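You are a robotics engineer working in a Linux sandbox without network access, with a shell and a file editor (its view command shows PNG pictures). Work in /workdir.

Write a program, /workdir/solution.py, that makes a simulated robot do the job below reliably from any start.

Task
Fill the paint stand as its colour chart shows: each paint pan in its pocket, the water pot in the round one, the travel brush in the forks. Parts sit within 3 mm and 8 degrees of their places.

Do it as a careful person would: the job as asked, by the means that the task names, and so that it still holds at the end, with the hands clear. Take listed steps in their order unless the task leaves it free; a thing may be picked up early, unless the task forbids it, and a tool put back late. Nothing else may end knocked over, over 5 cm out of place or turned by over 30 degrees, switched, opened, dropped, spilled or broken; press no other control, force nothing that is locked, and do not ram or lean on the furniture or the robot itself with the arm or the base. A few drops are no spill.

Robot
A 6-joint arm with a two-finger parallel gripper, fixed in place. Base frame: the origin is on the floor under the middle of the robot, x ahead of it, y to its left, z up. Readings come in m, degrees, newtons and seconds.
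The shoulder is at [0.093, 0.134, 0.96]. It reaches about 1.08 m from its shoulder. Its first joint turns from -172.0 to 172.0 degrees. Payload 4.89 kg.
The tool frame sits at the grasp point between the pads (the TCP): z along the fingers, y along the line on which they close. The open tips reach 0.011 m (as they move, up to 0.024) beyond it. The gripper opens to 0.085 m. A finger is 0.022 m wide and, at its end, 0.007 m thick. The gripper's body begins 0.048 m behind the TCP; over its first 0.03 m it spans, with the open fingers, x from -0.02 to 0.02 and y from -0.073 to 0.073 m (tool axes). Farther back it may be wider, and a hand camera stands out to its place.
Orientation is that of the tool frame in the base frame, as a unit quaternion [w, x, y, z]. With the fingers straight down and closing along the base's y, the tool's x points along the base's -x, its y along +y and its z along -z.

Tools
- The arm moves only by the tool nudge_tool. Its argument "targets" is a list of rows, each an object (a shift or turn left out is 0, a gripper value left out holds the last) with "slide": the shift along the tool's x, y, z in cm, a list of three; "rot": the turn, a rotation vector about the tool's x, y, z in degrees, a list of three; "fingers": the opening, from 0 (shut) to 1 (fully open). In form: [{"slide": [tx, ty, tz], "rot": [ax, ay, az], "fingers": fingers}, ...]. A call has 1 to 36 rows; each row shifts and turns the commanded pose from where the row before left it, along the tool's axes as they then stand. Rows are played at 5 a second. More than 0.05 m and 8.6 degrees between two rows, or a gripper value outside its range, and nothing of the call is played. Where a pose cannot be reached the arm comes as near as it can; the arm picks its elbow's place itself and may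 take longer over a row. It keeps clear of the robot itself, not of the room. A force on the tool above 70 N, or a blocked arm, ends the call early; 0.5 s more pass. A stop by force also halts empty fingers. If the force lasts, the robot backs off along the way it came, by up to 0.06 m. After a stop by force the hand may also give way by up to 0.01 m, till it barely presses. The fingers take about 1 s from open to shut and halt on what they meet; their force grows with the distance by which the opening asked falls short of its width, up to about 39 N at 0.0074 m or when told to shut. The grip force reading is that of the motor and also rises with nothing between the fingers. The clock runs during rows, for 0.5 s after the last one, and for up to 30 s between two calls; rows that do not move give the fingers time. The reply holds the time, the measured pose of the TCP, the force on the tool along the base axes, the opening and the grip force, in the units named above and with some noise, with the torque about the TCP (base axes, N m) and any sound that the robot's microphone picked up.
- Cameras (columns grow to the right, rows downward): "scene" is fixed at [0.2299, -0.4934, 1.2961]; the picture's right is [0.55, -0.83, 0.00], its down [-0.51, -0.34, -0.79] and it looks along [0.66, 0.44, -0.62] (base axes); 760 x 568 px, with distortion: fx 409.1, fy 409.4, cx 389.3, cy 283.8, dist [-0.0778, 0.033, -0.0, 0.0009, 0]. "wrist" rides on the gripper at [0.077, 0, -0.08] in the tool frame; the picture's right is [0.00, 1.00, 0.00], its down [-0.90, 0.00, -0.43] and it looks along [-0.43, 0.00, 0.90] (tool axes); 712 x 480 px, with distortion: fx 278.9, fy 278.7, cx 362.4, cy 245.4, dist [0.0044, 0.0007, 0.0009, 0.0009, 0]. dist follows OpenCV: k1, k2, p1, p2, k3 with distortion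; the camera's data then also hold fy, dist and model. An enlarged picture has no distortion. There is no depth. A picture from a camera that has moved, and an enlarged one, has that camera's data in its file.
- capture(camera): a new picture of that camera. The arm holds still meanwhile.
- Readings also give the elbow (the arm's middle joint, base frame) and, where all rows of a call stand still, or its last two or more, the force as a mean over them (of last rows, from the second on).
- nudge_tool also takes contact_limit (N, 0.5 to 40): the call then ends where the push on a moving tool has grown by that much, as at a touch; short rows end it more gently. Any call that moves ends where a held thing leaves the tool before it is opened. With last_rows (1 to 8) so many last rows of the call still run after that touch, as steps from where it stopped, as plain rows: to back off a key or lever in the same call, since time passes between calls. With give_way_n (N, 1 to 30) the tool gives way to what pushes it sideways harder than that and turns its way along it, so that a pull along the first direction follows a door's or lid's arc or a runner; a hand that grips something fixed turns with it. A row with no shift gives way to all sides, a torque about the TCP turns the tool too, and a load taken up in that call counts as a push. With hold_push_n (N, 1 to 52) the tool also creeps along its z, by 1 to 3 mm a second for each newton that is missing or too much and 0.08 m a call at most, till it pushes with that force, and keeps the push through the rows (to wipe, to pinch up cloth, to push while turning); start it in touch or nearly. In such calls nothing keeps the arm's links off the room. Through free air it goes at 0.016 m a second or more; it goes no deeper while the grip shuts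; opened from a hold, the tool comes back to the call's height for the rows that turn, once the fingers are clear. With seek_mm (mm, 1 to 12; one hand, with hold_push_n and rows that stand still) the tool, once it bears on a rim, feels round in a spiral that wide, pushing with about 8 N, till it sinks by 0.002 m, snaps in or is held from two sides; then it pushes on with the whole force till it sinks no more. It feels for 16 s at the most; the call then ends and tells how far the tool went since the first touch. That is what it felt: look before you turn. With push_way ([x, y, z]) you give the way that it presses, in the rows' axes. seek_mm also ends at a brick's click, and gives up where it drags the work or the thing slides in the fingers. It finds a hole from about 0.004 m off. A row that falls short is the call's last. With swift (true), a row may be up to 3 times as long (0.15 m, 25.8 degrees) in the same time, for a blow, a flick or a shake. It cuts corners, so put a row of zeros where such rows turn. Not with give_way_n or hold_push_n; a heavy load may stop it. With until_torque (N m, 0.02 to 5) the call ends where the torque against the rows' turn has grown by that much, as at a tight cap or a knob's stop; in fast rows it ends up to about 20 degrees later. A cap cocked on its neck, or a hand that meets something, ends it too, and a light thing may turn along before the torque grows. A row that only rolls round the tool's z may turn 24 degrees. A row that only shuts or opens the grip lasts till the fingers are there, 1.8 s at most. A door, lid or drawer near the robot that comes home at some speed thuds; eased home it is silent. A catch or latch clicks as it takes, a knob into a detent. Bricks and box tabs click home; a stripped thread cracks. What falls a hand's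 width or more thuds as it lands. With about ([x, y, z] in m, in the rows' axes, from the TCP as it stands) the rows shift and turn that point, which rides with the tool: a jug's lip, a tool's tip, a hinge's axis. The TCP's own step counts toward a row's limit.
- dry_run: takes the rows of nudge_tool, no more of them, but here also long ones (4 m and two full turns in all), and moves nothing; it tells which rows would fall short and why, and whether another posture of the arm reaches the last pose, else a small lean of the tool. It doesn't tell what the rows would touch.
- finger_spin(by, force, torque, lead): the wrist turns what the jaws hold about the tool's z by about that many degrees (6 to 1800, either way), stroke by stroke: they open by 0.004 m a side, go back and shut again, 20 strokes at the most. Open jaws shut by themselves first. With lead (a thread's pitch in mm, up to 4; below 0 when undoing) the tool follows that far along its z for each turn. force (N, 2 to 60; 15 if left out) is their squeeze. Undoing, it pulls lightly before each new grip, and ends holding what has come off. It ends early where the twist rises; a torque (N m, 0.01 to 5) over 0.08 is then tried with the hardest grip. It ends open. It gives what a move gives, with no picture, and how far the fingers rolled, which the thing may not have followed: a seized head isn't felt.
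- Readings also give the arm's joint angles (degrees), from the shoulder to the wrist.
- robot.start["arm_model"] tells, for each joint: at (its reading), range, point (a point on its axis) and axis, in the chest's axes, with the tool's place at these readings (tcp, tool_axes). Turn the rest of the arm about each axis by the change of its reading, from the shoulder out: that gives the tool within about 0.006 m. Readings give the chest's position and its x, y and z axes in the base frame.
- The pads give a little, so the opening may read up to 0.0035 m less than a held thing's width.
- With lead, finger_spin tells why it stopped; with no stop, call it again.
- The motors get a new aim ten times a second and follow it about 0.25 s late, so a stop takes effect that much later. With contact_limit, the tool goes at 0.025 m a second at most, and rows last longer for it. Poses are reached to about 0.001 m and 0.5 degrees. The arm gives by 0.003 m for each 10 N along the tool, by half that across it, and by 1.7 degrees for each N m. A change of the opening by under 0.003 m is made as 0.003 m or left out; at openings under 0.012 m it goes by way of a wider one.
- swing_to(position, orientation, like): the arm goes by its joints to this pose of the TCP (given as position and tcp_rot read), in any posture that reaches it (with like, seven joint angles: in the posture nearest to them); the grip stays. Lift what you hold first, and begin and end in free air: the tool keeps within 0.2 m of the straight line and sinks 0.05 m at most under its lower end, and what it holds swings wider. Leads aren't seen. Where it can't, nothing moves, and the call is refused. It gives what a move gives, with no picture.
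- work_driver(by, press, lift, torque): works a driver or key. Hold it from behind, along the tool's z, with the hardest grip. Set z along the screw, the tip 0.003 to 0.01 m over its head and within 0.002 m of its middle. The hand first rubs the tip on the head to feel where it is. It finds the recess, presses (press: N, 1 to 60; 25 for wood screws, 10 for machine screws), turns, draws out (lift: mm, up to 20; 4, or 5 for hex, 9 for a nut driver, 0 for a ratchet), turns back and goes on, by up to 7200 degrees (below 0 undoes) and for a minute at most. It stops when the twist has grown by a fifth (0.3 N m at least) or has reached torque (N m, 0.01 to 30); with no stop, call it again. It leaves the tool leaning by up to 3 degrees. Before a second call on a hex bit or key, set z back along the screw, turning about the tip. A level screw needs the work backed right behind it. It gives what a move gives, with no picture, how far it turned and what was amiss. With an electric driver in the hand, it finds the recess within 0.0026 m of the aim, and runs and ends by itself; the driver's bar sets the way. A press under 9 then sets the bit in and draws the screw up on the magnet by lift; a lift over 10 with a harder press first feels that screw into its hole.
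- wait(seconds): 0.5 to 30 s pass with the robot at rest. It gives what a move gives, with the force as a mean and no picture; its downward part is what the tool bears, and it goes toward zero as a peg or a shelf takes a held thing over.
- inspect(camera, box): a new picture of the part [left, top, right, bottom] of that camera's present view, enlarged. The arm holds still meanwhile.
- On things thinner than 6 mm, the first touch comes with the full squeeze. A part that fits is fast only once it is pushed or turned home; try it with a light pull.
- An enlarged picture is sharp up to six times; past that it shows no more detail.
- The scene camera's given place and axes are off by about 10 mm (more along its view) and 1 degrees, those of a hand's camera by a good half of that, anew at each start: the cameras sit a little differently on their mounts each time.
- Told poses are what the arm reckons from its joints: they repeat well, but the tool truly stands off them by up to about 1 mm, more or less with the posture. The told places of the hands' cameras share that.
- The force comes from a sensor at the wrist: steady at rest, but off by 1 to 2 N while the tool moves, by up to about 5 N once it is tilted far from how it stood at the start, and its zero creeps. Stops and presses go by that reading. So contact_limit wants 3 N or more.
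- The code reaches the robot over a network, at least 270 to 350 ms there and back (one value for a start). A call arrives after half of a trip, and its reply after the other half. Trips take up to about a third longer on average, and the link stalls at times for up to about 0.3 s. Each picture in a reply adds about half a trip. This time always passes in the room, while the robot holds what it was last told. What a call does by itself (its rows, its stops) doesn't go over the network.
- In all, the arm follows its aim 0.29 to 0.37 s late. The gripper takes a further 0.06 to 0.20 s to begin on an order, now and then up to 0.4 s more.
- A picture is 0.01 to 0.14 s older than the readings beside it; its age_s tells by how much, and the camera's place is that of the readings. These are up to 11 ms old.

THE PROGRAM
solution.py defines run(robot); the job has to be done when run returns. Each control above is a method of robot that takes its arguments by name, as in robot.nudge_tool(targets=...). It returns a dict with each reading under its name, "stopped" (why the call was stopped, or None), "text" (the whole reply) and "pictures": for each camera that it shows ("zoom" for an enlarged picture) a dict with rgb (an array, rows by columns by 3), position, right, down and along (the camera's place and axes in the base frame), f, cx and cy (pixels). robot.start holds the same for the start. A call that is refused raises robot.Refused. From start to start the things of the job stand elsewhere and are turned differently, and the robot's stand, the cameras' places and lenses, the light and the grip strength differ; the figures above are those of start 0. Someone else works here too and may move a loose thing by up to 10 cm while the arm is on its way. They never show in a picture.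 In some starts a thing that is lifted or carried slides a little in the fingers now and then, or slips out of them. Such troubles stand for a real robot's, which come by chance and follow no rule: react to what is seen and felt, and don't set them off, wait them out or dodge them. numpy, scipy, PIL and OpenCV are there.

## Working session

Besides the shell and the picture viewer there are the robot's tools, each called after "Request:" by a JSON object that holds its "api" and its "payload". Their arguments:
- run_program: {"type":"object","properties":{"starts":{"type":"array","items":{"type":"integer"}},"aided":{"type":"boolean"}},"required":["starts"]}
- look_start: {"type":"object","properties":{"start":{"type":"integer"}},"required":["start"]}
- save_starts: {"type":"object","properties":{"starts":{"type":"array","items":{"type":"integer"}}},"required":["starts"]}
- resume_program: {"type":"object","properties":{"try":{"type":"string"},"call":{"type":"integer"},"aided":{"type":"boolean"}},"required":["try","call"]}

Start 0 reads:
time: 0.0
position: [0.56, 0.0142, 1.0753]
tcp_rot: [0.0, 0.0, 1.0, 0.0]
force: [0.0, 0.0, 0.0]
torque: [0.0, 0.0, 0.0]
gripper_width: 0.0851
finger_force: 0.0
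joint angles: [-13.9, -0.5, 0.0, 100.5, 100.0, 90.0, -13.9]
elbow: [0.058, 0.0079, 1.3849]
chest position: [-0.0001, -0.0002, 0.9603]
chest axes: [[1.0, 0.0, 0.0], [0.0, 1.0, 0.0], [0.0, 0.0, 1.0]]
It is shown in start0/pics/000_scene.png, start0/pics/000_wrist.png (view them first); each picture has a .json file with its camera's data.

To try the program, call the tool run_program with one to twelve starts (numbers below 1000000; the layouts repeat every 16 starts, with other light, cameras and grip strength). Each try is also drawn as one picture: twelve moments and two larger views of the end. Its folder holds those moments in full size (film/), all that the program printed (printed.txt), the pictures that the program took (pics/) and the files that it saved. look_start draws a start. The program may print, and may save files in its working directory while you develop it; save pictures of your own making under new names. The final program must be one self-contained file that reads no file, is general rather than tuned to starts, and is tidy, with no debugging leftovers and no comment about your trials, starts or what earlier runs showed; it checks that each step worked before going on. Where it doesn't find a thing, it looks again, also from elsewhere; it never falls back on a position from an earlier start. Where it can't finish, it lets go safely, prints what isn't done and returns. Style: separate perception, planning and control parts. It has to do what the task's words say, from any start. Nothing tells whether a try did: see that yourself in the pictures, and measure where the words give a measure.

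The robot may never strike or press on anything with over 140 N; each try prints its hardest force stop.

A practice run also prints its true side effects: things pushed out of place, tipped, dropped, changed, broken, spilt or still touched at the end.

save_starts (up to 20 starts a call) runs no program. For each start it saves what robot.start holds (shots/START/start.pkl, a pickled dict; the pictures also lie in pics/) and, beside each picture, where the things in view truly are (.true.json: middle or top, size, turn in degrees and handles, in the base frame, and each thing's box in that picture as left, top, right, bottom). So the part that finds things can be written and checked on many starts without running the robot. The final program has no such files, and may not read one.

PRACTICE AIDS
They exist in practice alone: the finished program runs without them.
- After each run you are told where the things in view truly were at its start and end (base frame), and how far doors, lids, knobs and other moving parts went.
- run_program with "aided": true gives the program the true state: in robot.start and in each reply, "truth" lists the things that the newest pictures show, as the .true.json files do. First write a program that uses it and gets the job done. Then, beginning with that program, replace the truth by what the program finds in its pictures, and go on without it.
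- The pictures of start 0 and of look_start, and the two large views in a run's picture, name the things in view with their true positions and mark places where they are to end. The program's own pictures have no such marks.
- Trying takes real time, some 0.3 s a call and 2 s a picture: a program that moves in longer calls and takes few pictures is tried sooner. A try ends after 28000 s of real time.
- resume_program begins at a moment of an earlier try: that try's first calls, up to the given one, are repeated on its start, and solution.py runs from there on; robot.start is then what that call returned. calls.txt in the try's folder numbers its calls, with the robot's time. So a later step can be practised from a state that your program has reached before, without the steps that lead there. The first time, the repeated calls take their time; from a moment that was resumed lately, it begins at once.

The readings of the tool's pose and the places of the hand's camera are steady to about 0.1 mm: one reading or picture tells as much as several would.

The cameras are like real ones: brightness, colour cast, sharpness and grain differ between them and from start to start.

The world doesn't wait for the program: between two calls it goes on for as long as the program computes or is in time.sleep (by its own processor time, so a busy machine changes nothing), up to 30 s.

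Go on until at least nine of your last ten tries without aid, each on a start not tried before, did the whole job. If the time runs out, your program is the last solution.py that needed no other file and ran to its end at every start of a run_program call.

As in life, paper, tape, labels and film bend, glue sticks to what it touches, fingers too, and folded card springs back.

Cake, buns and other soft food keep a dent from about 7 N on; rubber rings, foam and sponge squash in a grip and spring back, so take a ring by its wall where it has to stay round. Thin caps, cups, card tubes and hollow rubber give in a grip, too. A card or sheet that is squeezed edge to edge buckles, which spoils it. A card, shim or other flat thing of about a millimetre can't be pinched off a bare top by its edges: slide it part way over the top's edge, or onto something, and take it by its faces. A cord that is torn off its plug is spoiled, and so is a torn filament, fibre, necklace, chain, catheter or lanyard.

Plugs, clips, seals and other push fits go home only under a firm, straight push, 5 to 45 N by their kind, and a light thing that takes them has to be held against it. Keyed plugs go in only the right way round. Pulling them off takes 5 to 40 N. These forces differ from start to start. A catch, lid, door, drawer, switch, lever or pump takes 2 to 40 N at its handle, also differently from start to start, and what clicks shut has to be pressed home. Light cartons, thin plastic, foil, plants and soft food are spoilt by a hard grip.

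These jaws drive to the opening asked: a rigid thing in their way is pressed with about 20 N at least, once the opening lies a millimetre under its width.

```bash
cd /workdir; ls -laR . | head -50; cat start0/pics/*.json; nproc; free -g; python3 -c "import cv2, scipy, numpy; print(cv2.__version__, scipy.__version__, numpy.__version__)"
```

```text
.:
total 16
drwxr-xr-x  4 agent agent 4096 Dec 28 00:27 .
drwxr-xr-x 22 root  root  4096 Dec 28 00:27 ..
drwxr-xr-x  2 agent agent 4096 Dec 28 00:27 pics
drwxr-xr-x  3 agent agent 4096 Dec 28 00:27 start0

./pics:
total 8
drwxr-xr-x 2 agent agent 4096 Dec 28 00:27 .
drwxr-xr-x 4 agent agent 4096 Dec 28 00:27 ..

./start0:
total 12
drwxr-xr-x 3 agent agent 4096 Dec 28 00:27 .
drwxr-xr-x 4 agent agent 4096 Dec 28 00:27 ..
drwxr-xr-x 2 agent agent 4096 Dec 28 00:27 pics

./start0/pics:
total 1092
drwxr-xr-x 2 agent agent   4096 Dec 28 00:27 .
drwxr-xr-x 3 agent agent   4096 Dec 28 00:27 ..
-rw-r--r-- 1 agent agent    273 Jan  1  1970 000_scene.json
-rw-r--r-- 1 agent agent 696793 Jan  1  1970 000_scene.png
-rw-r--r-- 1 agent agent    274 Jan  1  1970 000_wrist.json
-rw-r--r-- 1 agent agent 398649 Jan  1  1970 000_wrist.png
{"position": [0.2299, -0.4934, 1.2961], "right": [0.5527, -0.8334, 0.0], "down": [-0.513, -0.3402, -0.7881], "along": [0.6568, 0.4356, -0.6155], "f": 409.1, "cx": 389.3, "cy": 283.8, "fy": 409.4, "dist": [-0.0778, 0.033, -0.0, 0.0009, 0], "model": "radial", "age_s": 0.076}{"position": [0.4836, 0.0146, 1.1552], "right": [0.0006, 1.0, -0.0009], "down": [0.9028, -0.0001, 0.4301], "along": [0.4301, -0.0011, -0.9028], "f": 278.9, "cx": 362.4, "cy": 245.4, "fy": 278.7, "dist": [0.0044, 0.0007, 0.0009, 0.0009, 0], "model": "radial", "age_s": 0.046}2
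               total        used        free      shared  buff/cache   available
Mem:               3           0           3           0           0           3
Swap:              0           0           0
4.12.0 1.16.1 2.3.5
```

View /workdir/start0/pics/000_scene.png

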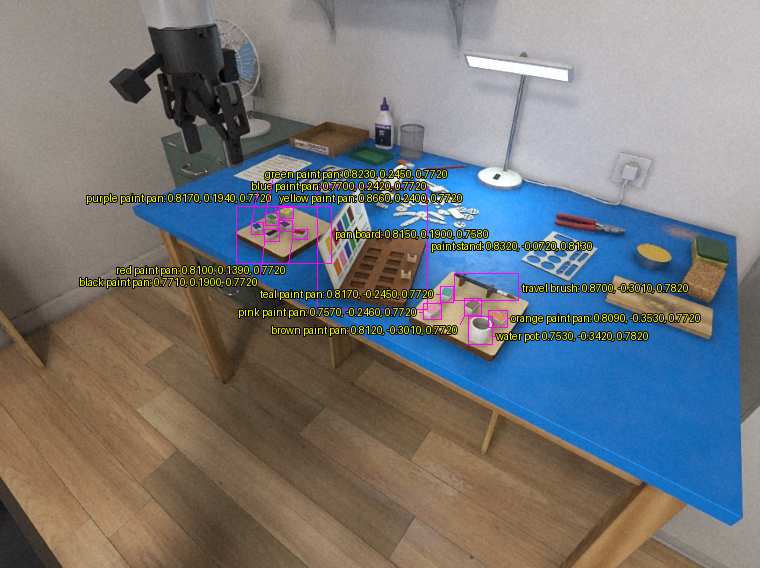

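View /workdir/start0/pics/000_wrist.png

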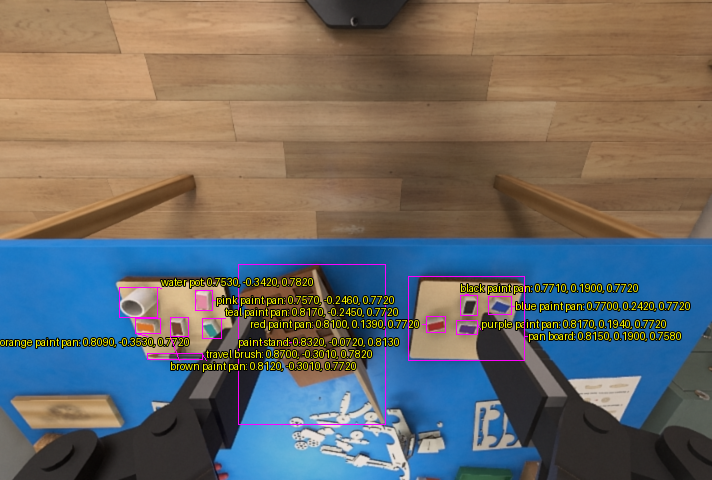

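Request:
{"api": "save_starts", "payload": {"starts": [0,1,2,3,4,5,6,7,8,9,10,11,12,13,14,15]}}

```text
shots/0: start.pkl, pics/000_scene.true.json, pics/000_wrist.true.json
shots/1: start.pkl, pics/000_scene.true.json, pics/000_wrist.true.json
shots/2: start.pkl, pics/000_scene.true.json, pics/000_wrist.true.json
shots/3: start.pkl, pics/000_scene.true.json, pics/000_wrist.true.json
shots/4: start.pkl, pics/000_scene.true.json, pics/000_wrist.true.json
shots/5: start.pkl, pics/000_scene.true.json, pics/000_wrist.true.json
shots/6: start.pkl, pics/000_scene.true.json, pics/000_wrist.true.json
shots/7: start.pkl, pics/000_scene.true.json, pics/000_wrist.true.json
shots/8: start.pkl, pics/000_scene.true.json, pics/000_wrist.true.json
shots/9: start.pkl, pics/000_scene.true.json, pics/000_wrist.true.json
shots/10: start.pkl, pics/000_scene.true.json, pics/000_wrist.true.json
shots/11: start.pkl, pics/000_scene.true.json, pics/000_wrist.true.json
shots/12: start.pkl, pics/000_scene.true.json, pics/000_wrist.true.json
shots/13: start.pkl, pics/000_scene.true.json, pics/000_wrist.true.json
shots/14: start.pkl, pics/000_scene.true.json, pics/000_wrist.true.json
shots/15: start.pkl, pics/000_scene.true.json, pics/000_wrist.true.json
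```

Request:
{"api": "look_start", "payload": {"start": 1}}

```text
time: 0.0
position: [0.4209, -0.1004, 1.0567]
tcp_rot: [0.0, 0.0, 1.0, 0.0]
force: [0.0, 0.0, 0.0]
torque: [0.0, 0.0, 0.0]
gripper_width: 0.0851
finger_force: 0.2
joint angles: [-36.5, -18.8, 0.0, 118.1, 99.3, 90.0, -36.5]
elbow: [-0.046, 0.0869, 1.362]
chest position: [-0.0, 0.0, 0.9599]
chest axes: [[1.0, -0.0002, 0.0], [0.0002, 1.0, 0.0], [0.0, 0.0, 1.0]]
pictures: runs/002_start1/pics/000_scene.png, runs/002_start1/pics/000_wrist.png
```

```bash
cd /workdir; ls -R . | head -60; cat shots/0/pics/000_scene.true.json; echo; cat shots/0/pics/000_wrist.true.json; python3 -c "
import pickle
d=pickle.load(open('shots/0/start.pkl','rb'))
for k,v in d.items():
    if k=='pictures':
        for c,p in v.items():
            print(c,{a:(b if a!='rgb' else b.shape) for a,b in p.items()})
    else: print(k,repr(v))
"
```

```text
.:
pics
runs
shots
start0

./pics:

./runs:
002_start1

./runs/002_start1:
pics

./runs/002_start1/pics:
000_scene.json
000_scene.png
000_wrist.json
000_wrist.png

./shots:
0
1
10
11
12
13
14
15
2
3
4
5
6
7
8
9

./shots/0:
pics
start.pkl

./shots/0/pics:
000_scene.json
000_scene.png
000_scene.true.json
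000_wrist.json
000_wrist.png
000_wrist.true.json

./shots/1:
pics
start.pkl

./shots/1/pics:
000_scene.json
000_scene.png
000_scene.true.json
000_wrist.json
000_wrist.png
{"time_s": 0.0, "things": [{"name": "paint stand", "centre": [0.832, -0.072, 0.813], "size": [0.236, 0.168, 0.127], "yaw": 20.0, "tilt": 0, "foot_top_z": [0.75, 0.877], "box": [317, 187, 427, 309]}, {"name": "yellow paint pan", "centre": [0.866, 0.24, 0.772], "size": [0.019, 0.03, 0.013], "yaw": -84.0, "tilt": 0, "foot_top_z": [0.766, 0.779], "box": [279, 207, 293, 218]}, {"name": "orange paint pan", "centre": [0.809, -0.353, 0.772], "size": [0.019, 0.03, 0.013], "yaw": -11.0, "tilt": 0, "foot_top_z": [0.766, 0.779], "box": [488, 310, 507, 327]}, {"name": "red paint pan", "centre": [0.81, 0.139, 0.772], "size": [0.019, 0.03, 0.013], "yaw": -163.0, "tilt": 0, "foot_top_z": [0.766, 0.779], "box": [292, 229, 307, 239]}, {"name": "pink paint pan", "centre": [0.757, -0.246, 0.772], "size": [0.019, 0.03, 0.013], "yaw": -101.0, "tilt": 0, "foot_top_z": [0.766, 0.779], "box": [423, 303, 441, 319]}, {"name": "purple paint pan", "centre": [0.817, 0.194, 0.772], "size": [0.019, 0.03, 0.013], "yaw": 173.0, "tilt": 0, "foot_top_z": [0.766, 0.779], "box": [278, 220, 292, 231]}, {"name": "blue paint pan", "centre": [0.77, 0.242, 0.772], "size": [0.019, 0.03, 0.013], "yaw": -22.0, "tilt": 0, "foot_top_z": [0.766, 0.779], "box": [251, 222, 263, 234]}, {"name": "teal paint pan", "centre": [0.817, -0.245, 0.772], "size": [0.019, 0.03, 0.013], "yaw": -76.0, "tilt": 0, "foot_top_z": [0.766, 0.779], "box": [440, 286, 453, 302]}, {"name": "green paint pan", "centre": [0.823, 0.245, 0.772], "size": [0.019, 0.03, 0.013], "yaw": -4.0, "tilt": 0, "foot_top_z": [0.766, 0.779], "box": [265, 213, 279, 225]}, {"name": "brown paint pan",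 "centre": [0.812, -0.301, 0.772], "size": [0.019, 0.03, 0.013], "yaw": -96.0, "tilt": 0, "foot_top_z": [0.766, 0.779], "box": [464, 298, 481, 315]}, {"name": "black paint pan", "centre": [0.771, 0.19, 0.772], "size": [0.019, 0.03, 0.013], "yaw": -92.0, "tilt": 0, "foot_top_z": [0.766, 0.779], "box": [264, 229, 279, 241]}, {"name": "water pot", "centre": [0.753, -0.342, 0.782], "size": [0.036, 0.036, 0.032], "yaw": -91.0, "tilt": 0, "foot_top_z": [0.766, 0.798], "box": [468, 316, 492, 344]}, {"name": "travel brush", "centre": [0.87, -0.301, 0.782], "size": [0.134, 0.009, 0.009], "yaw": -91.0, "tilt": 6, "foot_top_z": [0.778, 0.787], "box": [454, 273, 518, 300]}, {"name": "pan board", "centre": [0.815, 0.19, 0.758], "size": [0.17, 0.17, 0.016], "yaw": -92.0, "tilt": 0, "foot_top_z": [0.75, 0.766], "box": [236, 206, 331, 263]}]}
{"time_s": 0.0, "things": [{"name": "paint stand", "centre": [0.832, -0.072, 0.813], "size": [0.236, 0.168, 0.127], "yaw": 20.0, "tilt": 0, "foot_top_z": [0.75, 0.877], "box": [238, 264, 385, 424]}, {"name": "yellow paint pan", "centre": [0.866, 0.24, 0.772], "size": [0.019, 0.03, 0.013], "yaw": -84.0, "tilt": 0, "foot_top_z": [0.766, 0.779]}, {"name": "orange paint pan", "centre": [0.809, -0.353, 0.772], "size": [0.019, 0.03, 0.013], "yaw": -11.0, "tilt": 0, "foot_top_z": [0.766, 0.779], "box": [135, 318, 160, 333]}, {"name": "red paint pan", "centre": [0.81, 0.139, 0.772], "size": [0.019, 0.03, 0.013], "yaw": -163.0, "tilt": 0, "foot_top_z": [0.766, 0.779], "box": [426, 316, 445, 332]}, {"name": "pink paint pan", "centre": [0.757, -0.246, 0.772], "size": [0.019, 0.03, 0.013], "yaw": -101.0, "tilt": 0, "foot_top_z": [0.766, 0.779], "box": [195, 290, 212, 310]}, {"name": "purple paint pan", "centre": [0.817, 0.194, 0.772], "size": [0.019, 0.03, 0.013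], "yaw": 173.0, "tilt": 0, "foot_top_z": [0.766, 0.779], "box": [456, 320, 477, 334]}, {"name": "blue paint pan", "centre": [0.77, 0.242, 0.772], "size": [0.019, 0.03, 0.013], "yaw": -22.0, "tilt": 0, "foot_top_z": [0.766, 0.779], "box": [488, 296, 511, 314]}, {"name": "teal paint pan", "centre": [0.817, -0.245, 0.772], "size": [0.019, 0.03, 0.013], "yaw": -76.0, "tilt": 0, "foot_top_z": [0.766, 0.779], "box": [202, 318, 221, 338]}, {"name": "green paint pan", "centre": [0.823, 0.245, 0.772], "size": [0.019, 0.03, 0.013], "yaw": -4.0, "tilt": 0, "foot_top_z": [0.766, 0.779]}, {"name": "brown paint pan", "centre": [0.812, -0.301, 0.772], "size": [0.019, 0.03, 0.013], "yaw": -96.0, "tilt": 0, "foot_top_z": [0.766, 0.779], "box": [170, 317, 188, 336]}, {"name": "black paint pan", "centre": [0.771, 0.19, 0.772], "size": [0.019, 0.03, 0.013], "yaw": -92.0, "tilt": 0, "foot_top_z": [0.766, 0.779], "box": [460, 295, 477, 315]}, {"name": "water pot", "centre": [0.753, -0.342, 0.782], "size": [0.036, 0.036, 0.032], "yaw": -91.0, "tilt": 0, "foot_top_z": [0.766, 0.798], "box": [119, 287, 157, 317]}, {"name": "travel brush", "centre": [0.87, -0.301, 0.782], "size": [0.134, 0.009, 0.009], "yaw": -91.0, "tilt": 6, "foot_top_z": [0.778, 0.787], "box": [147, 353, 202, 359]}, {"name": "pan board", "centre": [0.815, 0.19, 0.758], "size": [0.17, 0.17, 0.016], "yaw": -92.0, "tilt": 0, "foot_top_z": [0.75, 0.766], "box": [408, 276, 524, 360]}]}stopped None
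text 'time: 0.0\nposition: [0.56, 0.0142, 1.0753]\ntcp_rot: [0.0, 0.0, 1.0, 0.0]\nforce: [0.0, 0.0, 0.0]\ntorque: [0.0, 0.0, 0.0]\ngripper_width: 0.0851\nfinger_force: 0.0\njoint angles: [-13.9, -0.5, 0.0, 100.5, 100.0, 90.0, -13.9]\nelbow: [0.058, 0.0079, 1.3849]\nchest position: [-0.0001, -0.0002, 0.9603]\nchest axes: [[1.0, 0.0, 0.0], [0.0, 1.0, 0.0], [0.0, 0.0, 1.0]]'
time 0.0
position [0.56, 0.0142, 1.0753]
tcp_rot [0.0, 0.0, 1.0, 0.0]
force [0.0, 0.0, 0.0]
torque [0.0, 0.0, 0.0]
gripper_width 0.0851
finger_force 0.0
joint angles [-13.9, -0.5, 0.0, 100.5, 100.0, 90.0, -13.9]
elbow [0.058, 0.0079, 1.3849]
chest position [-0.0001, -0.0002, 0.9603]
chest axes [[1.0, 0.0, 0.0], [0.0, 1.0, 0.0], [0.0, 0.0, 1.0]]
scene {'position': array([ 0.2299, -0.4934,  1.2961]), 'right': array([ 0.5527, -0.8334,  0.    ]), 'down': array([-0.513 , -0.3402, -0.7881]), 'along': array([ 0.6568,  0.4356, -0.6155]), 'f': 409.1, 'cx': 389.3, 'cy': 283.8, 'fy': 409.4, 'dist': array([-0.0778,  0.033 , -0.    ,  0.0009,  0.    ]), 'model': 'radial', 'age_s': 0.076, 'rgb': (568, 760, 3)}
wrist {'position': array([0.4836, 0.0146, 1.1552]), 'right': array([ 6.e-04,  1.e+00, -9.e-04]), 'down': array([ 9.028e-01, -1.000e-04,  4.301e-01]), 'along': array([ 0.4301, -0.0011, -0.9028]), 'f': 278.9, 'cx': 362.4, 'cy': 245.4, 'fy': 278.7, 'dist': array([0.0044, 0.0007, 0.0009, 0.0009, 0.    ]), 'model': 'radial', 'age_s': 0.046, 'rgb': (480, 712, 3)}
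arm_model {'at': [-13.88, -0.55, 0.0, 100.49, 99.97, 90.02, -13.88], 'range': [[-170.0, 170.0], [-95.0, 112.0], [0.0, 0.0], [2.0, 164.0], [-66.0, 273.0], [-170.0, 170.0], [-175.0, 175.0]], 'point': [[0.06, 0.0, 0.0], [0.0931, 0.134, 0.0], [0.0931, 0.134, 0.0], [0.0578, 0.0078, 0.425], [0.4326, -0.0849, 0.3573], [0.4631, 0.0384, 0.3573], [0.5602, 0.0144, 0.2573]], 'axis': [[0.0, 0.0, 1.0], [0.2399, 0.9708, 0.0], [0.0, 0.0, 0.0], [0.2399, 0.9708, 0.0], [-0.2399, -0.9708, 0.0], [-0.9708, 0.2399, -0.0005], [0.0004, -0.0005, -1.0]], 'slides': [False, False, False, False, False, False, False], 'tcp': [0.5602, 0.0143, 0.1153], 'tool_axes': [[-1.0, 0.0, -0.0004], [0.0, 1.0, -0.0005], [0.0004, -0.0005, -1.0]]}
```

View /workdir/runs/002_start1/pics/000_scene.png

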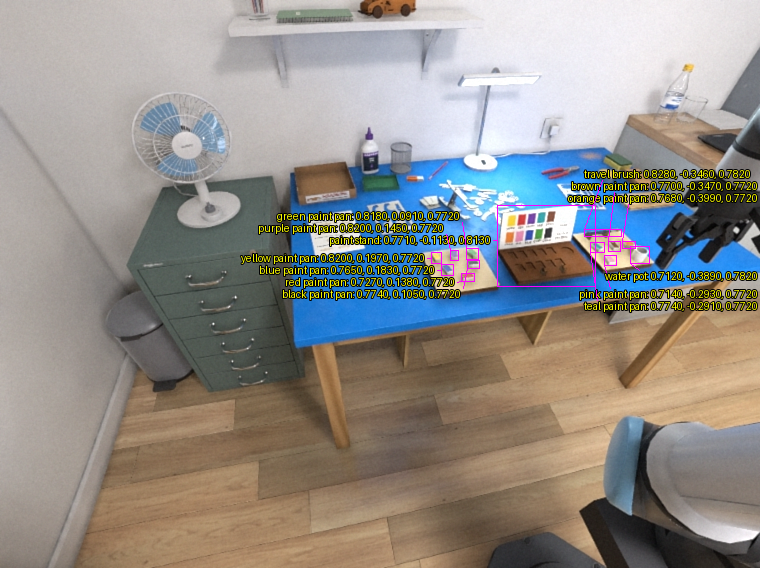

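```bash
cd /workdir; mkdir -p dev; cat > dev/overview.py <<'E'
import pickle,json,numpy as np,cv2
tiles=[];tw=[]
for s in range(16):
    d=pickle.load(open(f'shots/{s}/start.pkl','rb'))
    t=json.load(open(f'shots/{s}/pics/000_scene.true.json'))['things']
    print(s,d['position'],d['tcp_rot'],d['joint angles'],np.round(d['pictures']['scene']['position'],2),d['pictures']['scene']['f'],d['pictures']['wrist']['f'],d['pictures']['wrist']['rgb'].shape, d['chest position'])
    for x in t:
        if 'paint pan' not in x['name']: print('    ',x['name'],x['centre'],x['size'],x['yaw'],x['tilt'],x['foot_top_z'])
    print('    ',[(x['name'].split()[0],x['size']) for x in t if 'paint pan' in x['name']][:2], len(t))
    b=np.array([x['box'] for x in t if 'box' in x])
    l,tp,r,bt=b[:,0].min()-15,b[:,1].min()-15,b[:,2].max()+15,b[:,3].max()+15
    im=d['pictures']['scene']['rgb'][max(tp,0):bt,max(l,0):r]
    k=min(480/im.shape[1],300/im.shape[0]); im=cv2.resize(im,None,fx=k,fy=k,interpolation=cv2.INTER_CUBIC)
    T=np.zeros((300,480,3),np.uint8);T[:im.shape[0],:im.shape[1]]=im[:300,:480]
    cv2.putText(T,str(s),(5,20),0,0.7,(255,255,0),2);tiles.append(T)
    tw.append(cv2.resize(d['pictures']['wrist']['rgb'],(480,320)))
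for n,tt in(('ov_scene',tiles),('ov_wrist',tw)):
    cv2.imwrite(f'dev/{n}.png',np.vstack([np.hstack(tt[i*4:i*4+4]) for i in range(4)])[:,:,::-1])
E
python3 dev/overview.py
```

```text
0 [0.56, 0.0142, 1.0753] [0.0, 0.0, 1.0, 0.0] [-13.9, -0.5, 0.0, 100.5, 100.0, 90.0, -13.9] [ 0.23 -0.49  1.3 ] 409.1 278.9 (480, 712, 3) [-0.0001, -0.0002, 0.9603]
     paint stand [0.832, -0.072, 0.813] [0.236, 0.168, 0.127] 20.0 0 [0.75, 0.877]
     water pot [0.753, -0.342, 0.782] [0.036, 0.036, 0.032] -91.0 0 [0.766, 0.798]
     travel brush [0.87, -0.301, 0.782] [0.134, 0.009, 0.009] -91.0 6 [0.778, 0.787]
     pan board [0.815, 0.19, 0.758] [0.17, 0.17, 0.016] -92.0 0 [0.75, 0.766]
     [('yellow', [0.019, 0.03, 0.013]), ('orange', [0.019, 0.03, 0.013])] 14
1 [0.4209, -0.1004, 1.0567] [0.0, 0.0, 1.0, 0.0] [-36.5, -18.8, 0.0, 118.1, 99.3, 90.0, -36.5] [0.06 0.5  1.45] 371.6 278.9 (480, 712, 3) [-0.0, 0.0, 0.9599]
     paint stand [0.771, -0.113, 0.813] [0.236, 0.168, 0.127] -90.0 0 [0.75, 0.877]
     water pot [0.712, -0.389, 0.782] [0.036, 0.036, 0.032] -90.0 0 [0.766, 0.798]
     travel brush [0.828, -0.346, 0.782] [0.134, 0.009, 0.009] -90.0 6 [0.778, 0.787]
     [('yellow', [0.019, 0.03, 0.013]), ('orange', [0.019, 0.03, 0.013])] 13
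2 [0.5599, -0.0287, 1.0683] [0.0, 0.0, 1.0, 0.0] [-18.8, -0.3, 0.0, 101.3, 101.0, 90.0, -18.8] [ 0.06 -0.65  1.46] 411.2 278.9 (480, 712, 3) [0.0, -0.0001, 0.9599]
     paint stand [0.849, -0.035, 0.813] [0.236, 0.168, 0.127] 13.0 0 [0.75, 0.877]
     water pot [0.762, -0.322, 0.782] [0.036, 0.036, 0.032] -75.0 0 [0.766, 0.798]
     travel brush [0.863, -0.25, 0.782] [0.134, 0.009, 0.009] -75.0 6 [0.778, 0.787]
     [('yellow', [0.019, 0.03, 0.013]), ('orange', [0.019, 0.03, 0.013])] 13
3 [0.3569, 0.2468, 1.0623] [0.0, 0.0, 1.0, 0.0] [19.4, -17.1, 0.0, 116.2, 99.0, 90.0, 19.4] [ 0.06 -0.49  1.3 ] 309.8 278.9 (480, 712, 3) [0.0001, 0.0001, 0.9601]
     paint stand [0.774, 0.007, 0.813] [0.236, 0.168, 0.127] -161.0 0 [0.75, 0.877]
     water pot [0.688, -0.292, 0.782] [0.036, 0.036, 0.032] -90.0 0 [0.766, 0.798]
     travel brush [0.804, -0.249, 0.782] [0.134, 0.009, 0.009] -90.0 6 [0.778, 0.787]
     [('yellow', [0.019, 0.03, 0.013]), ('orange', [0.019, 0.03, 0.013])] 13
4 [0.5265, -0.2466, 1.0926] [-0.001, 0.0, 1.0, 0.0] [-42.5, 3.0, 0.0, 94.3, 97.2, 90.1, -42.5] [ 0.41 -0.64  1.3 ] 338.0 278.9 (480, 712, 3) [0.0003, 0.0002, 0.96]
     paint stand [0.92, -0.058, 0.813] [0.236, 0.168, 0.127] 80.0 0 [0.75, 0.877]
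     water pot [0.791, -0.339, 0.782] [0.036, 0.036, 0.032] -99.0 0 [0.766, 0.798]
     travel brush [0.913, -0.315, 0.782] [0.134, 0.009, 0.009] -99.0 6 [0.778, 0.787]
     [('yellow', [0.019, 0.03, 0.013]), ('orange', [0.019, 0.03, 0.013])] 13
5 [0.5111, 0.3951, 1.0829] [0.0, 0.001, 1.0, 0.0] [28.3, 13.0, 0.0, 84.2, 97.2, 90.0, 28.4] [ 0.23 -0.49  1.46] 385.5 278.9 (480, 712, 3) [0.0, -0.0, 0.9602]
     paint stand [0.796, 0.046, 0.815] [0.236, 0.168, 0.127] 160.0 1 [0.749, 0.88]
     water pot [0.712, -0.239, 0.782] [0.036, 0.036, 0.032] -90.0 0 [0.766, 0.798]
     travel brush [0.828, -0.196, 0.782] [0.134, 0.009, 0.009] -90.0 6 [0.778, 0.787]
     pan board [0.77, 0.295, 0.758] [0.17, 0.17, 0.016] -90.0 0 [0.75, 0.766]
     [('yellow', [0.019, 0.03, 0.013]), ('orange', [0.019, 0.03, 0.013])] 14
6 [0.577, -0.2247, 1.0777] [0.0, 0.0, 1.0, -0.001] [-37.2, 8.1, 0.0, 90.8, 99.0, 90.0, -37.2] [0.23 0.64 1.46] 377.7 278.9 (480, 712, 3) [-0.0002, 0.0002, 0.96]
     paint stand [0.738, 0.087, 0.813] [0.236, 0.168, 0.127] 1.0 0 [0.75, 0.877]
     water pot [0.662, -0.239, 0.782] [0.036, 0.036, 0.032] -90.0 0 [0.766, 0.798]
     travel brush [0.778, -0.196, 0.782] [0.134, 0.009, 0.009] -90.0 6 [0.778, 0.787]
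     brush board [0.72, -0.195, 0.768] [0.17, 0.17, 0.036] -90.0 0 [0.75, 0.786]
     [('yellow', [0.019, 0.03, 0.013]), ('orange', [0.019, 0.03, 0.013])] 14
7 [0.5048, 0.1481, 1.0868] [0.0, 0.0, 1.0, 0.0] [1.8, -5.2, 0.0, 103.2, 98.0, 90.0, 1.9] [ 0.06 -0.64  1.3 ] 379.5 278.9 (480, 712, 3) [-0.0, -0.0001, 0.9602]
     paint stand [0.792, -0.053, 0.813] [0.236, 0.168, 0.127] -155.0 0 [0.75, 0.877]
     water pot [0.704, -0.342, 0.782] [0.036, 0.036, 0.032] -85.0 0 [0.766, 0.798]
     travel brush [0.816, -0.289, 0.782] [0.134, 0.009, 0.009] -85.0 6 [0.778, 0.787]
     pan board [0.77, 0.195, 0.758] [0.17, 0.17, 0.016] -90.0 0 [0.75, 0.766]
     [('yellow', [0.019, 0.03, 0.013]), ('orange', [0.019, 0.03, 0.013])] 14
8 [0.5541, 0.0809, 1.0128] [0.0, 0.0, 1.0, 0.0] [-6.2, 1.7, 0.0, 107.7, 109.4, 90.0, -6.2] [0.4  0.49 1.3 ] 327.8 278.9 (480, 712, 3) [-0.0001, -0.0002, 0.9599]
     paint stand [0.892, 0.004, 0.813] [0.236, 0.168, 0.127] -19.0 0 [0.75, 0.877]
     water pot [0.807, -0.297, 0.782] [0.036, 0.036, 0.032] -80.0 0 [0.766, 0.798]
     travel brush [0.914, -0.235, 0.782] [0.134, 0.009, 0.009] -80.0 6 [0.778, 0.787]
     pan board [0.87, 0.245, 0.758] [0.17, 0.17, 0.016] -90.0 0 [0.75, 0.766]
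     [('yellow', [0.019, 0.03, 0.013]), ('orange', [0.019, 0.03, 0.013])] 14
9 [0.4662, 0.2773, 1.0182] [0.001, 0.0, 1.0, 0.0] [18.5, 0.2, 0.0, 108.4, 108.6, 90.0, 18.6] [ 0.06 -0.64  1.46] 334.8 278.9 (480, 712, 3) [0.0, -0.0002, 0.9599]
     paint stand [0.771, -0.054, 0.813] [0.236, 0.168, 0.127] -176.0 0 [0.75, 0.877]
     water pot [0.702, -0.335, 0.782] [0.036, 0.036, 0.032] -89.0 0 [0.766, 0.798]
     travel brush [0.818, -0.29, 0.782] [0.134, 0.009, 0.009] -89.0 6 [0.778, 0.787]
     pan board [0.77, 0.195, 0.758] [0.17, 0.17, 0.016] -90.0 0 [0.75, 0.766]
     [('yellow', [0.019, 0.03, 0.013]), ('orange', [0.019, 0.03, 0.013])] 14
10 [0.3964, -0.4113, 1.0902] [0.0, 0.0, 1.0, 0.0] [-65.3, 3.5, 0.0, 94.1, 97.6, 90.0, -65.4] [ 0.06 -0.49  1.3 ] 380.9 278.9 (480, 712, 3) [-0.0001, -0.0002, 0.96]
     paint stand [0.959, -0.048, 0.813] [0.236, 0.168, 0.127] -178.0 0 [0.75, 0.877]
     water pot [0.839, -0.346, 0.782] [0.036, 0.036, 0.032] -88.0 0 [0.766, 0.798]
     travel brush [0.954, -0.299, 0.782] [0.134, 0.009, 0.009] -88.0 6 [0.778, 0.787]
     [('yellow', [0.019, 0.03, 0.013]), ('orange', [0.019, 0.03, 0.013])] 13
11 [0.6368, 0.0015, 1.0925] [0.001, 0.0, 1.0, 0.0] [-13.3, 9.6, 0.0, 86.9, 96.6, 90.0, -13.3] [0.4  0.49 1.45] 318.9 278.9 (480, 712, 3) [-0.0001, 0.0, 0.9601]
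     paint stand [0.906, 0.063, 0.813] [0.236, 0.168, 0.127] 11.0 0 [0.75, 0.877]
     water pot [0.8, -0.24, 0.782] [0.036, 0.036, 0.032] -84.0 0 [0.766, 0.798]
     travel brush [0.911, -0.185, 0.782] [0.134, 0.009, 0.009] -84.0 6 [0.778, 0.787]
     brush board [0.853, -0.19, 0.768] [0.17, 0.17, 0.036] -84.0 0 [0.75, 0.786]
     [('yellow', [0.019, 0.03, 0.013]), ('orange', [0.019, 0.03, 0.013])] 14
12 [0.5426, 0.1406, 1.0596] [0.0, 0.0, 1.0, 0.001] [0.8, 0.2, 0.0, 102.1, 102.3, 89.9, 0.8] [ 0.06 -0.64  1.3 ] 321.1 278.9 (480, 712, 3) [-0.0002, -0.0, 0.96]
     paint stand [0.907, -0.102, 0.813] [0.236, 0.168, 0.127] 65.0 0 [0.75, 0.877]
     water pot [0.812, -0.389, 0.782] [0.036, 0.036, 0.032] -90.0 0 [0.766, 0.798]
     travel brush [0.928, -0.346, 0.782] [0.134, 0.009, 0.009] -90.0 6 [0.778, 0.787]
     pan board [0.87, 0.145, 0.758] [0.17, 0.17, 0.016] -90.0 0 [0.75, 0.766]
     [('yellow', [0.019, 0.03, 0.013]), ('orange', [0.019, 0.03, 0.013])] 14
13 [0.3906, -0.2317, 1.0067] [0.0, 0.0, 1.0, 0.0] [-54.4, -12.2, 0.0, 121.1, 108.8, 90.0, -54.4] [ 0.41 -0.64  1.3 ] 399.7 278.9 (480, 712, 3) [-0.0001, 0.0001, 0.96]
     paint stand [0.865, -0.072, 0.813] [0.236, 0.168, 0.127] -163.0 0 [0.75, 0.877]
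     water pot [0.774, -0.409, 0.782] [0.036, 0.036, 0.032] -79.0 0 [0.766, 0.798]
     travel brush [0.88, -0.345, 0.782] [0.134, 0.009, 0.009] -79.0 6 [0.778, 0.787]
     [('yellow', [0.019, 0.03, 0.013]), ('orange', [0.019, 0.03, 0.013])] 13
14 [0.5586, -0.0438, 1.0863] [0.0, 0.001, 1.0, 0.0] [-20.5, -0.7, 0.0, 99.0, 98.3, 90.0, -20.4] [0.06 0.49 1.46] 323.5 278.9 (480, 712, 3) [-0.0, 0.0, 0.96]
     paint stand [0.863, 0.052, 0.813] [0.236, 0.168, 0.127] 168.0 0 [0.75, 0.877]
     water pot [0.754, -0.248, 0.782] [0.036, 0.036, 0.032] -75.0 0 [0.766, 0.798]
     travel brush [0.855, -0.177, 0.782] [0.134, 0.009, 0.009] -75.0 6 [0.778, 0.787]
     brush board [0.799, -0.191, 0.768] [0.17, 0.17, 0.036] -75.0 0 [0.75, 0.786]
     [('yellow', [0.019, 0.03, 0.013]), ('orange', [0.019, 0.03, 0.013])] 14
15 [0.4263, 0.352, 1.0492] [-0.001, 0.001, 1.0, 0.0] [28.6, 1.3, 0.0, 102.5, 103.7, 90.0, 28.6] [ 0.06 -0.64  1.46] 410.0 278.9 (480, 712, 3) [0.0001, 0.0, 0.9601]
     paint stand [0.862, -0.052, 0.813] [0.236, 0.168, 0.127] -78.0 0 [0.75, 0.877]
     water pot [0.773, -0.336, 0.782] [0.036, 0.036, 0.032] -91.0 0 [0.766, 0.798]
     travel brush [0.89, -0.294, 0.782] [0.134, 0.009, 0.009] -91.0 6 [0.778, 0.787]
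     [('yellow', [0.019, 0.03, 0.013]), ('orange', [0.019, 0.03, 0.013])] 13
```

View /workdir/dev/ov_scene.png

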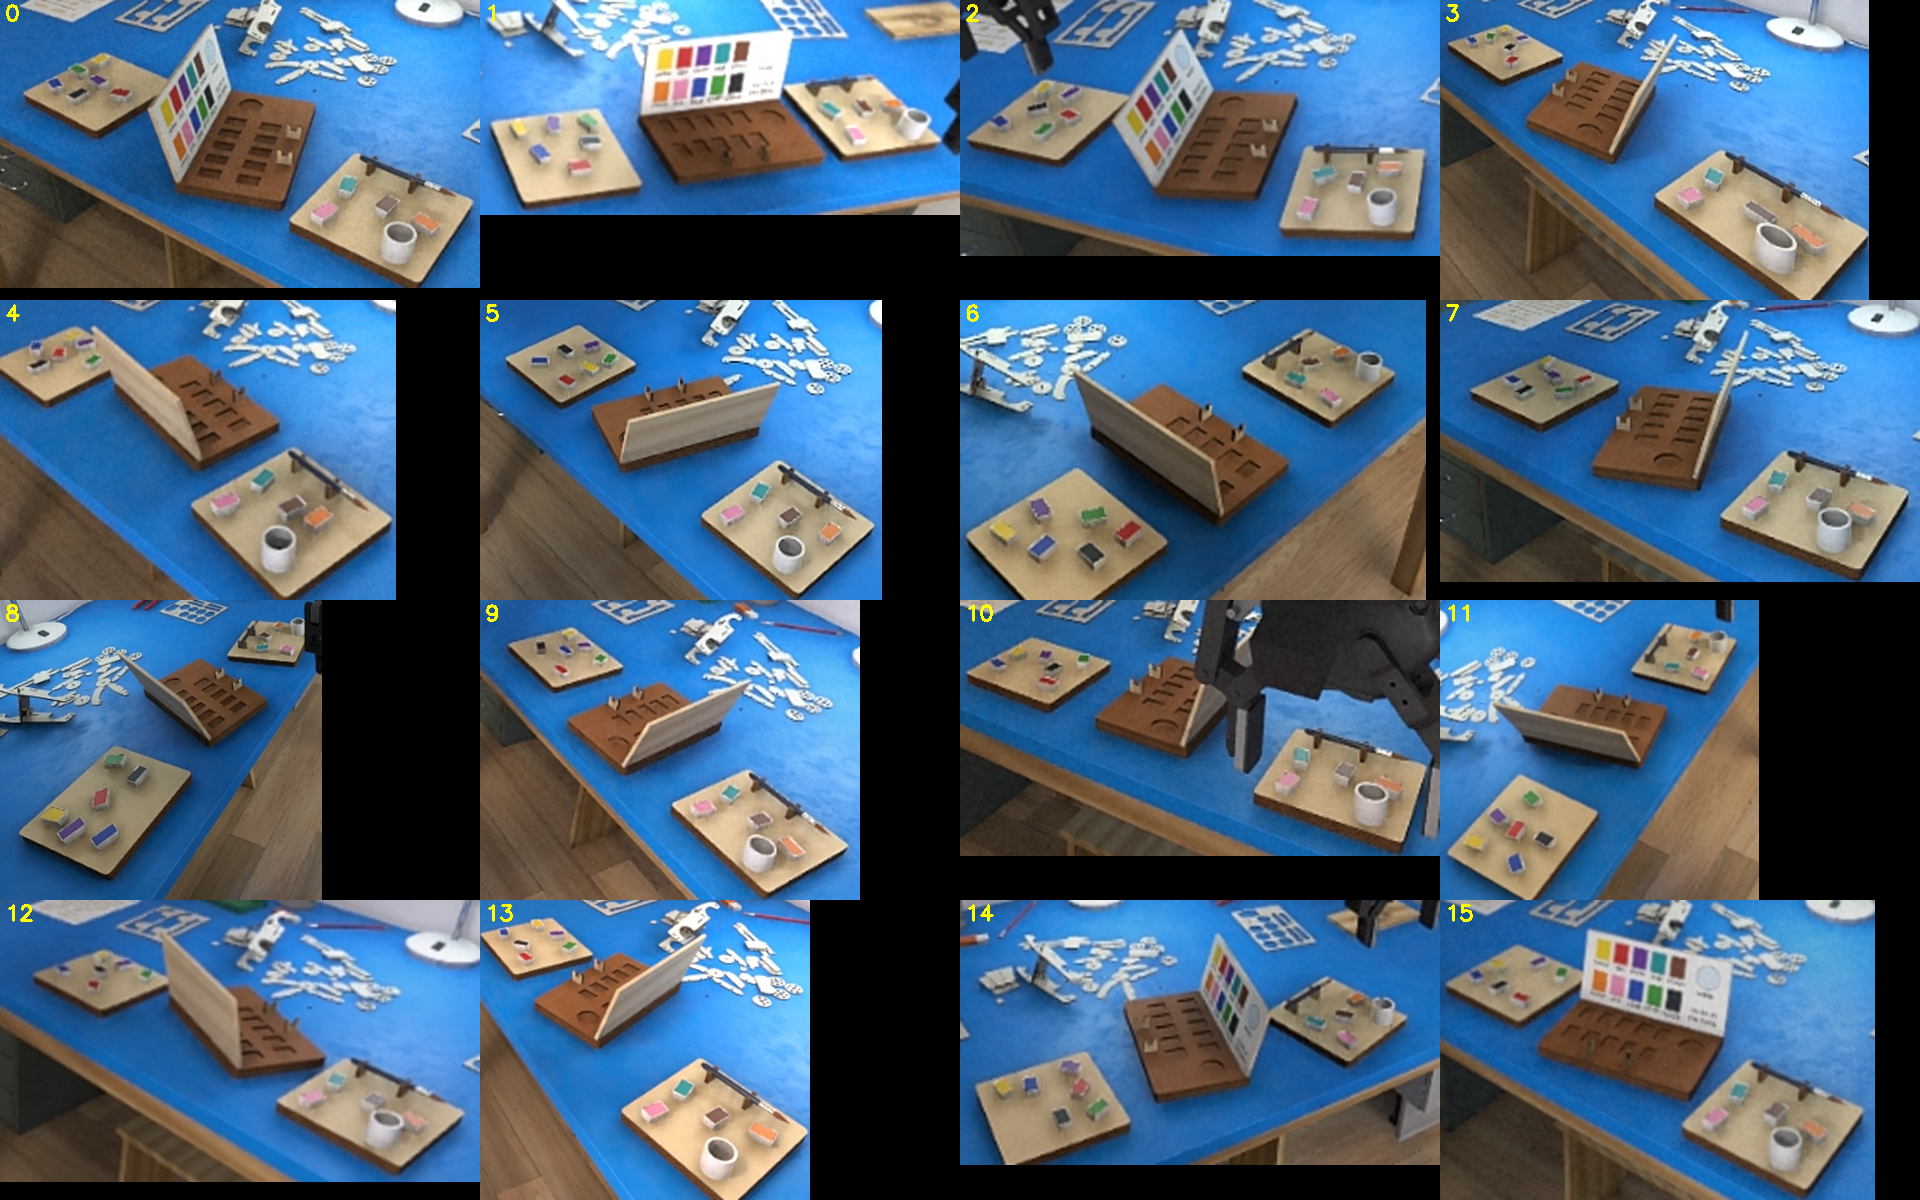

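View /workdir/dev/ov_wrist.png

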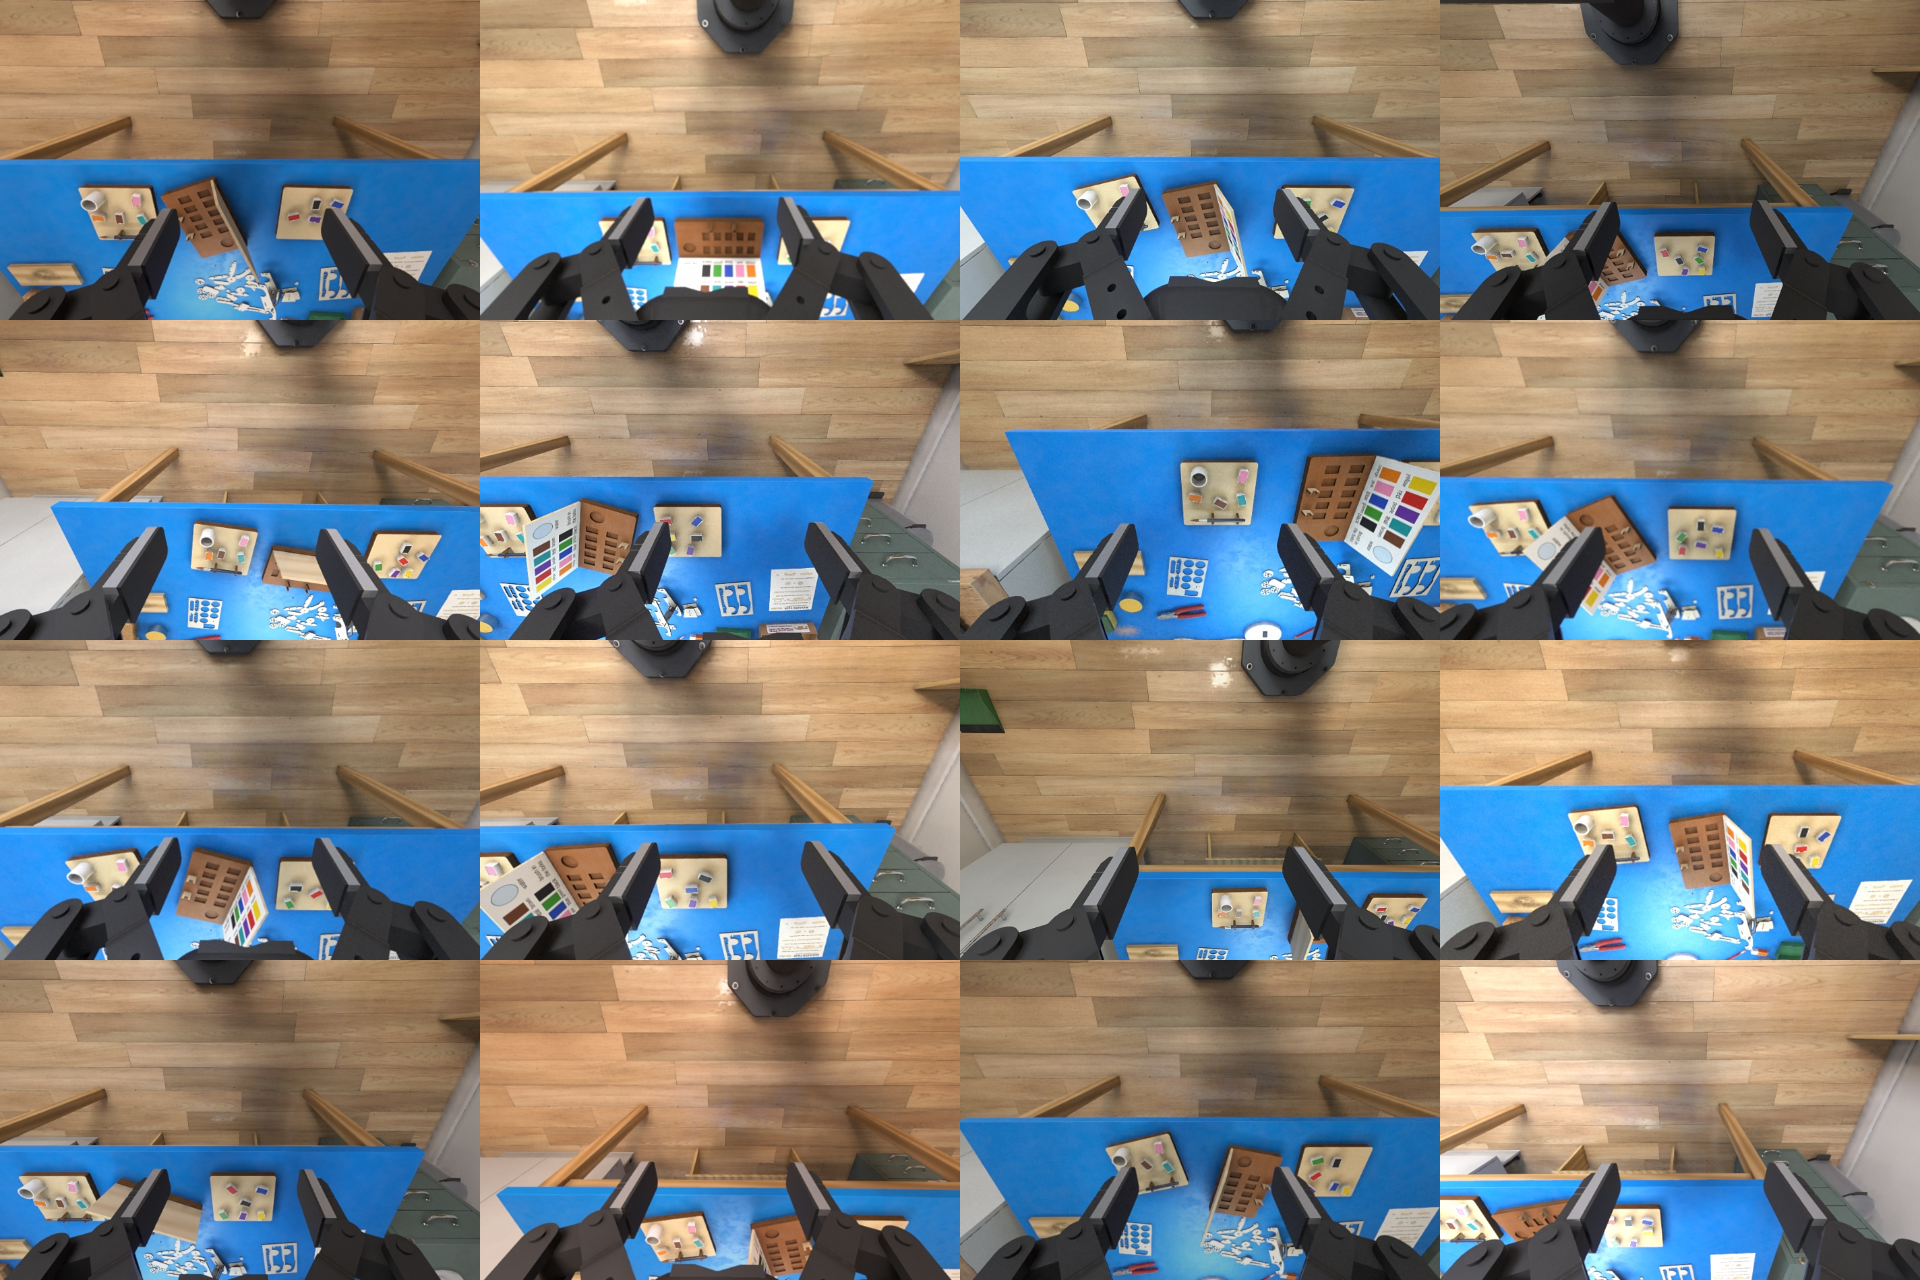

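```bash
cd /workdir; cat > solution.py <<'E'
import numpy as np, pickle
from scipy.spatial.transform import Rotation as Rot

def R_of(q): return Rot.from_quat([q[1],q[2],q[3],q[0]]).as_matrix()
def down(yaw, pitch=0):
    # tool x points along heading yaw
    c,s=np.cos(np.radians(yaw)),np.sin(np.radians(yaw))
    R=np.array([[c,s,0],[s,-c,0],[0,0,-1.]])
    return R@Rot.from_euler('y',pitch,degrees=True).as_matrix()
def run(robot):
    st=robot.start
    print(st.keys()); print(st['truth'])
    P=np.array(st['position']);R=R_of(st['tcp_rot'])
    def go(p,Rn,f=None):
        nonlocal P,R
        p=np.array(p,float)
        rv=Rot.from_matrix(R.T@Rn).as_rotvec()
        n=int(max(1,np.ceil(np.linalg.norm(p-P)/0.045),np.ceil(np.degrees(np.linalg.norm(rv))/8)))
        rows=[];Rc=R.copy()
        for i in range(n):
            r={'slide':list(Rc.T@(p-P)/n*100),'rot':list(np.degrees(rv)/n)}
            if f is not None: r['fingers']=f
            rows.append(r);Rc=Rc@Rot.from_rotvec(rv/n).as_matrix()
        print('dry',robot.dry_run(targets=rows)['text'])
        o=robot.nudge_tool(targets=rows)
        P,R=p,Rn
        print(np.round(p,4),o['text'],list(o['pictures'].keys()) if 'pictures' in o else None)
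        return o
    T={t['name']:t for t in st['truth']} if isinstance(st['truth'],list) else {t['name']:t for t in st['truth']['things']}
    c=np.array(T['paint stand']['centre'])
    go([c[0]-0.1,c[1],1.0],down(180),1.0)
    o=robot.capture(camera='wrist');print(o['text'],o.keys())
    go([c[0]-0.06,c[1],0.9],down(180))
    o=robot.capture(camera='wrist')
    o=robot.inspect(camera='wrist',box=[200,100,520,340]);print(o['text'],{k:(v if k!='rgb' else v.shape) for k,v in o['pictures']['zoom'].items()})
    go([c[0]-0.03,c[1],0.83],down(180))
    o=robot.capture(camera='wrist')
    o=robot.inspect(camera='wrist',box=[200,100,520,340])
    o=robot.inspect(camera='scene',box=[490,195,610,295])
    go([c[0]-0.06,c[1],0.92],down(180))
    b=np.array(T['travel brush']['centre'])
    go([b[0]-0.04,b[1],0.92],down(180))
    go([b[0]-0.04,b[1],0.84],down(180))
    o=robot.capture(camera='wrist')
    o=robot.inspect(camera='wrist',box=[200,100,520,340])
    go([b[0]-0.04,b[1],0.84],down(180),0.0)
    o=robot.capture(camera='wrist')
    go([b[0]-0.04,b[1],0.84],down(180),0.35)
    o=robot.capture(camera='wrist')
E
```

```text
(no output)
```

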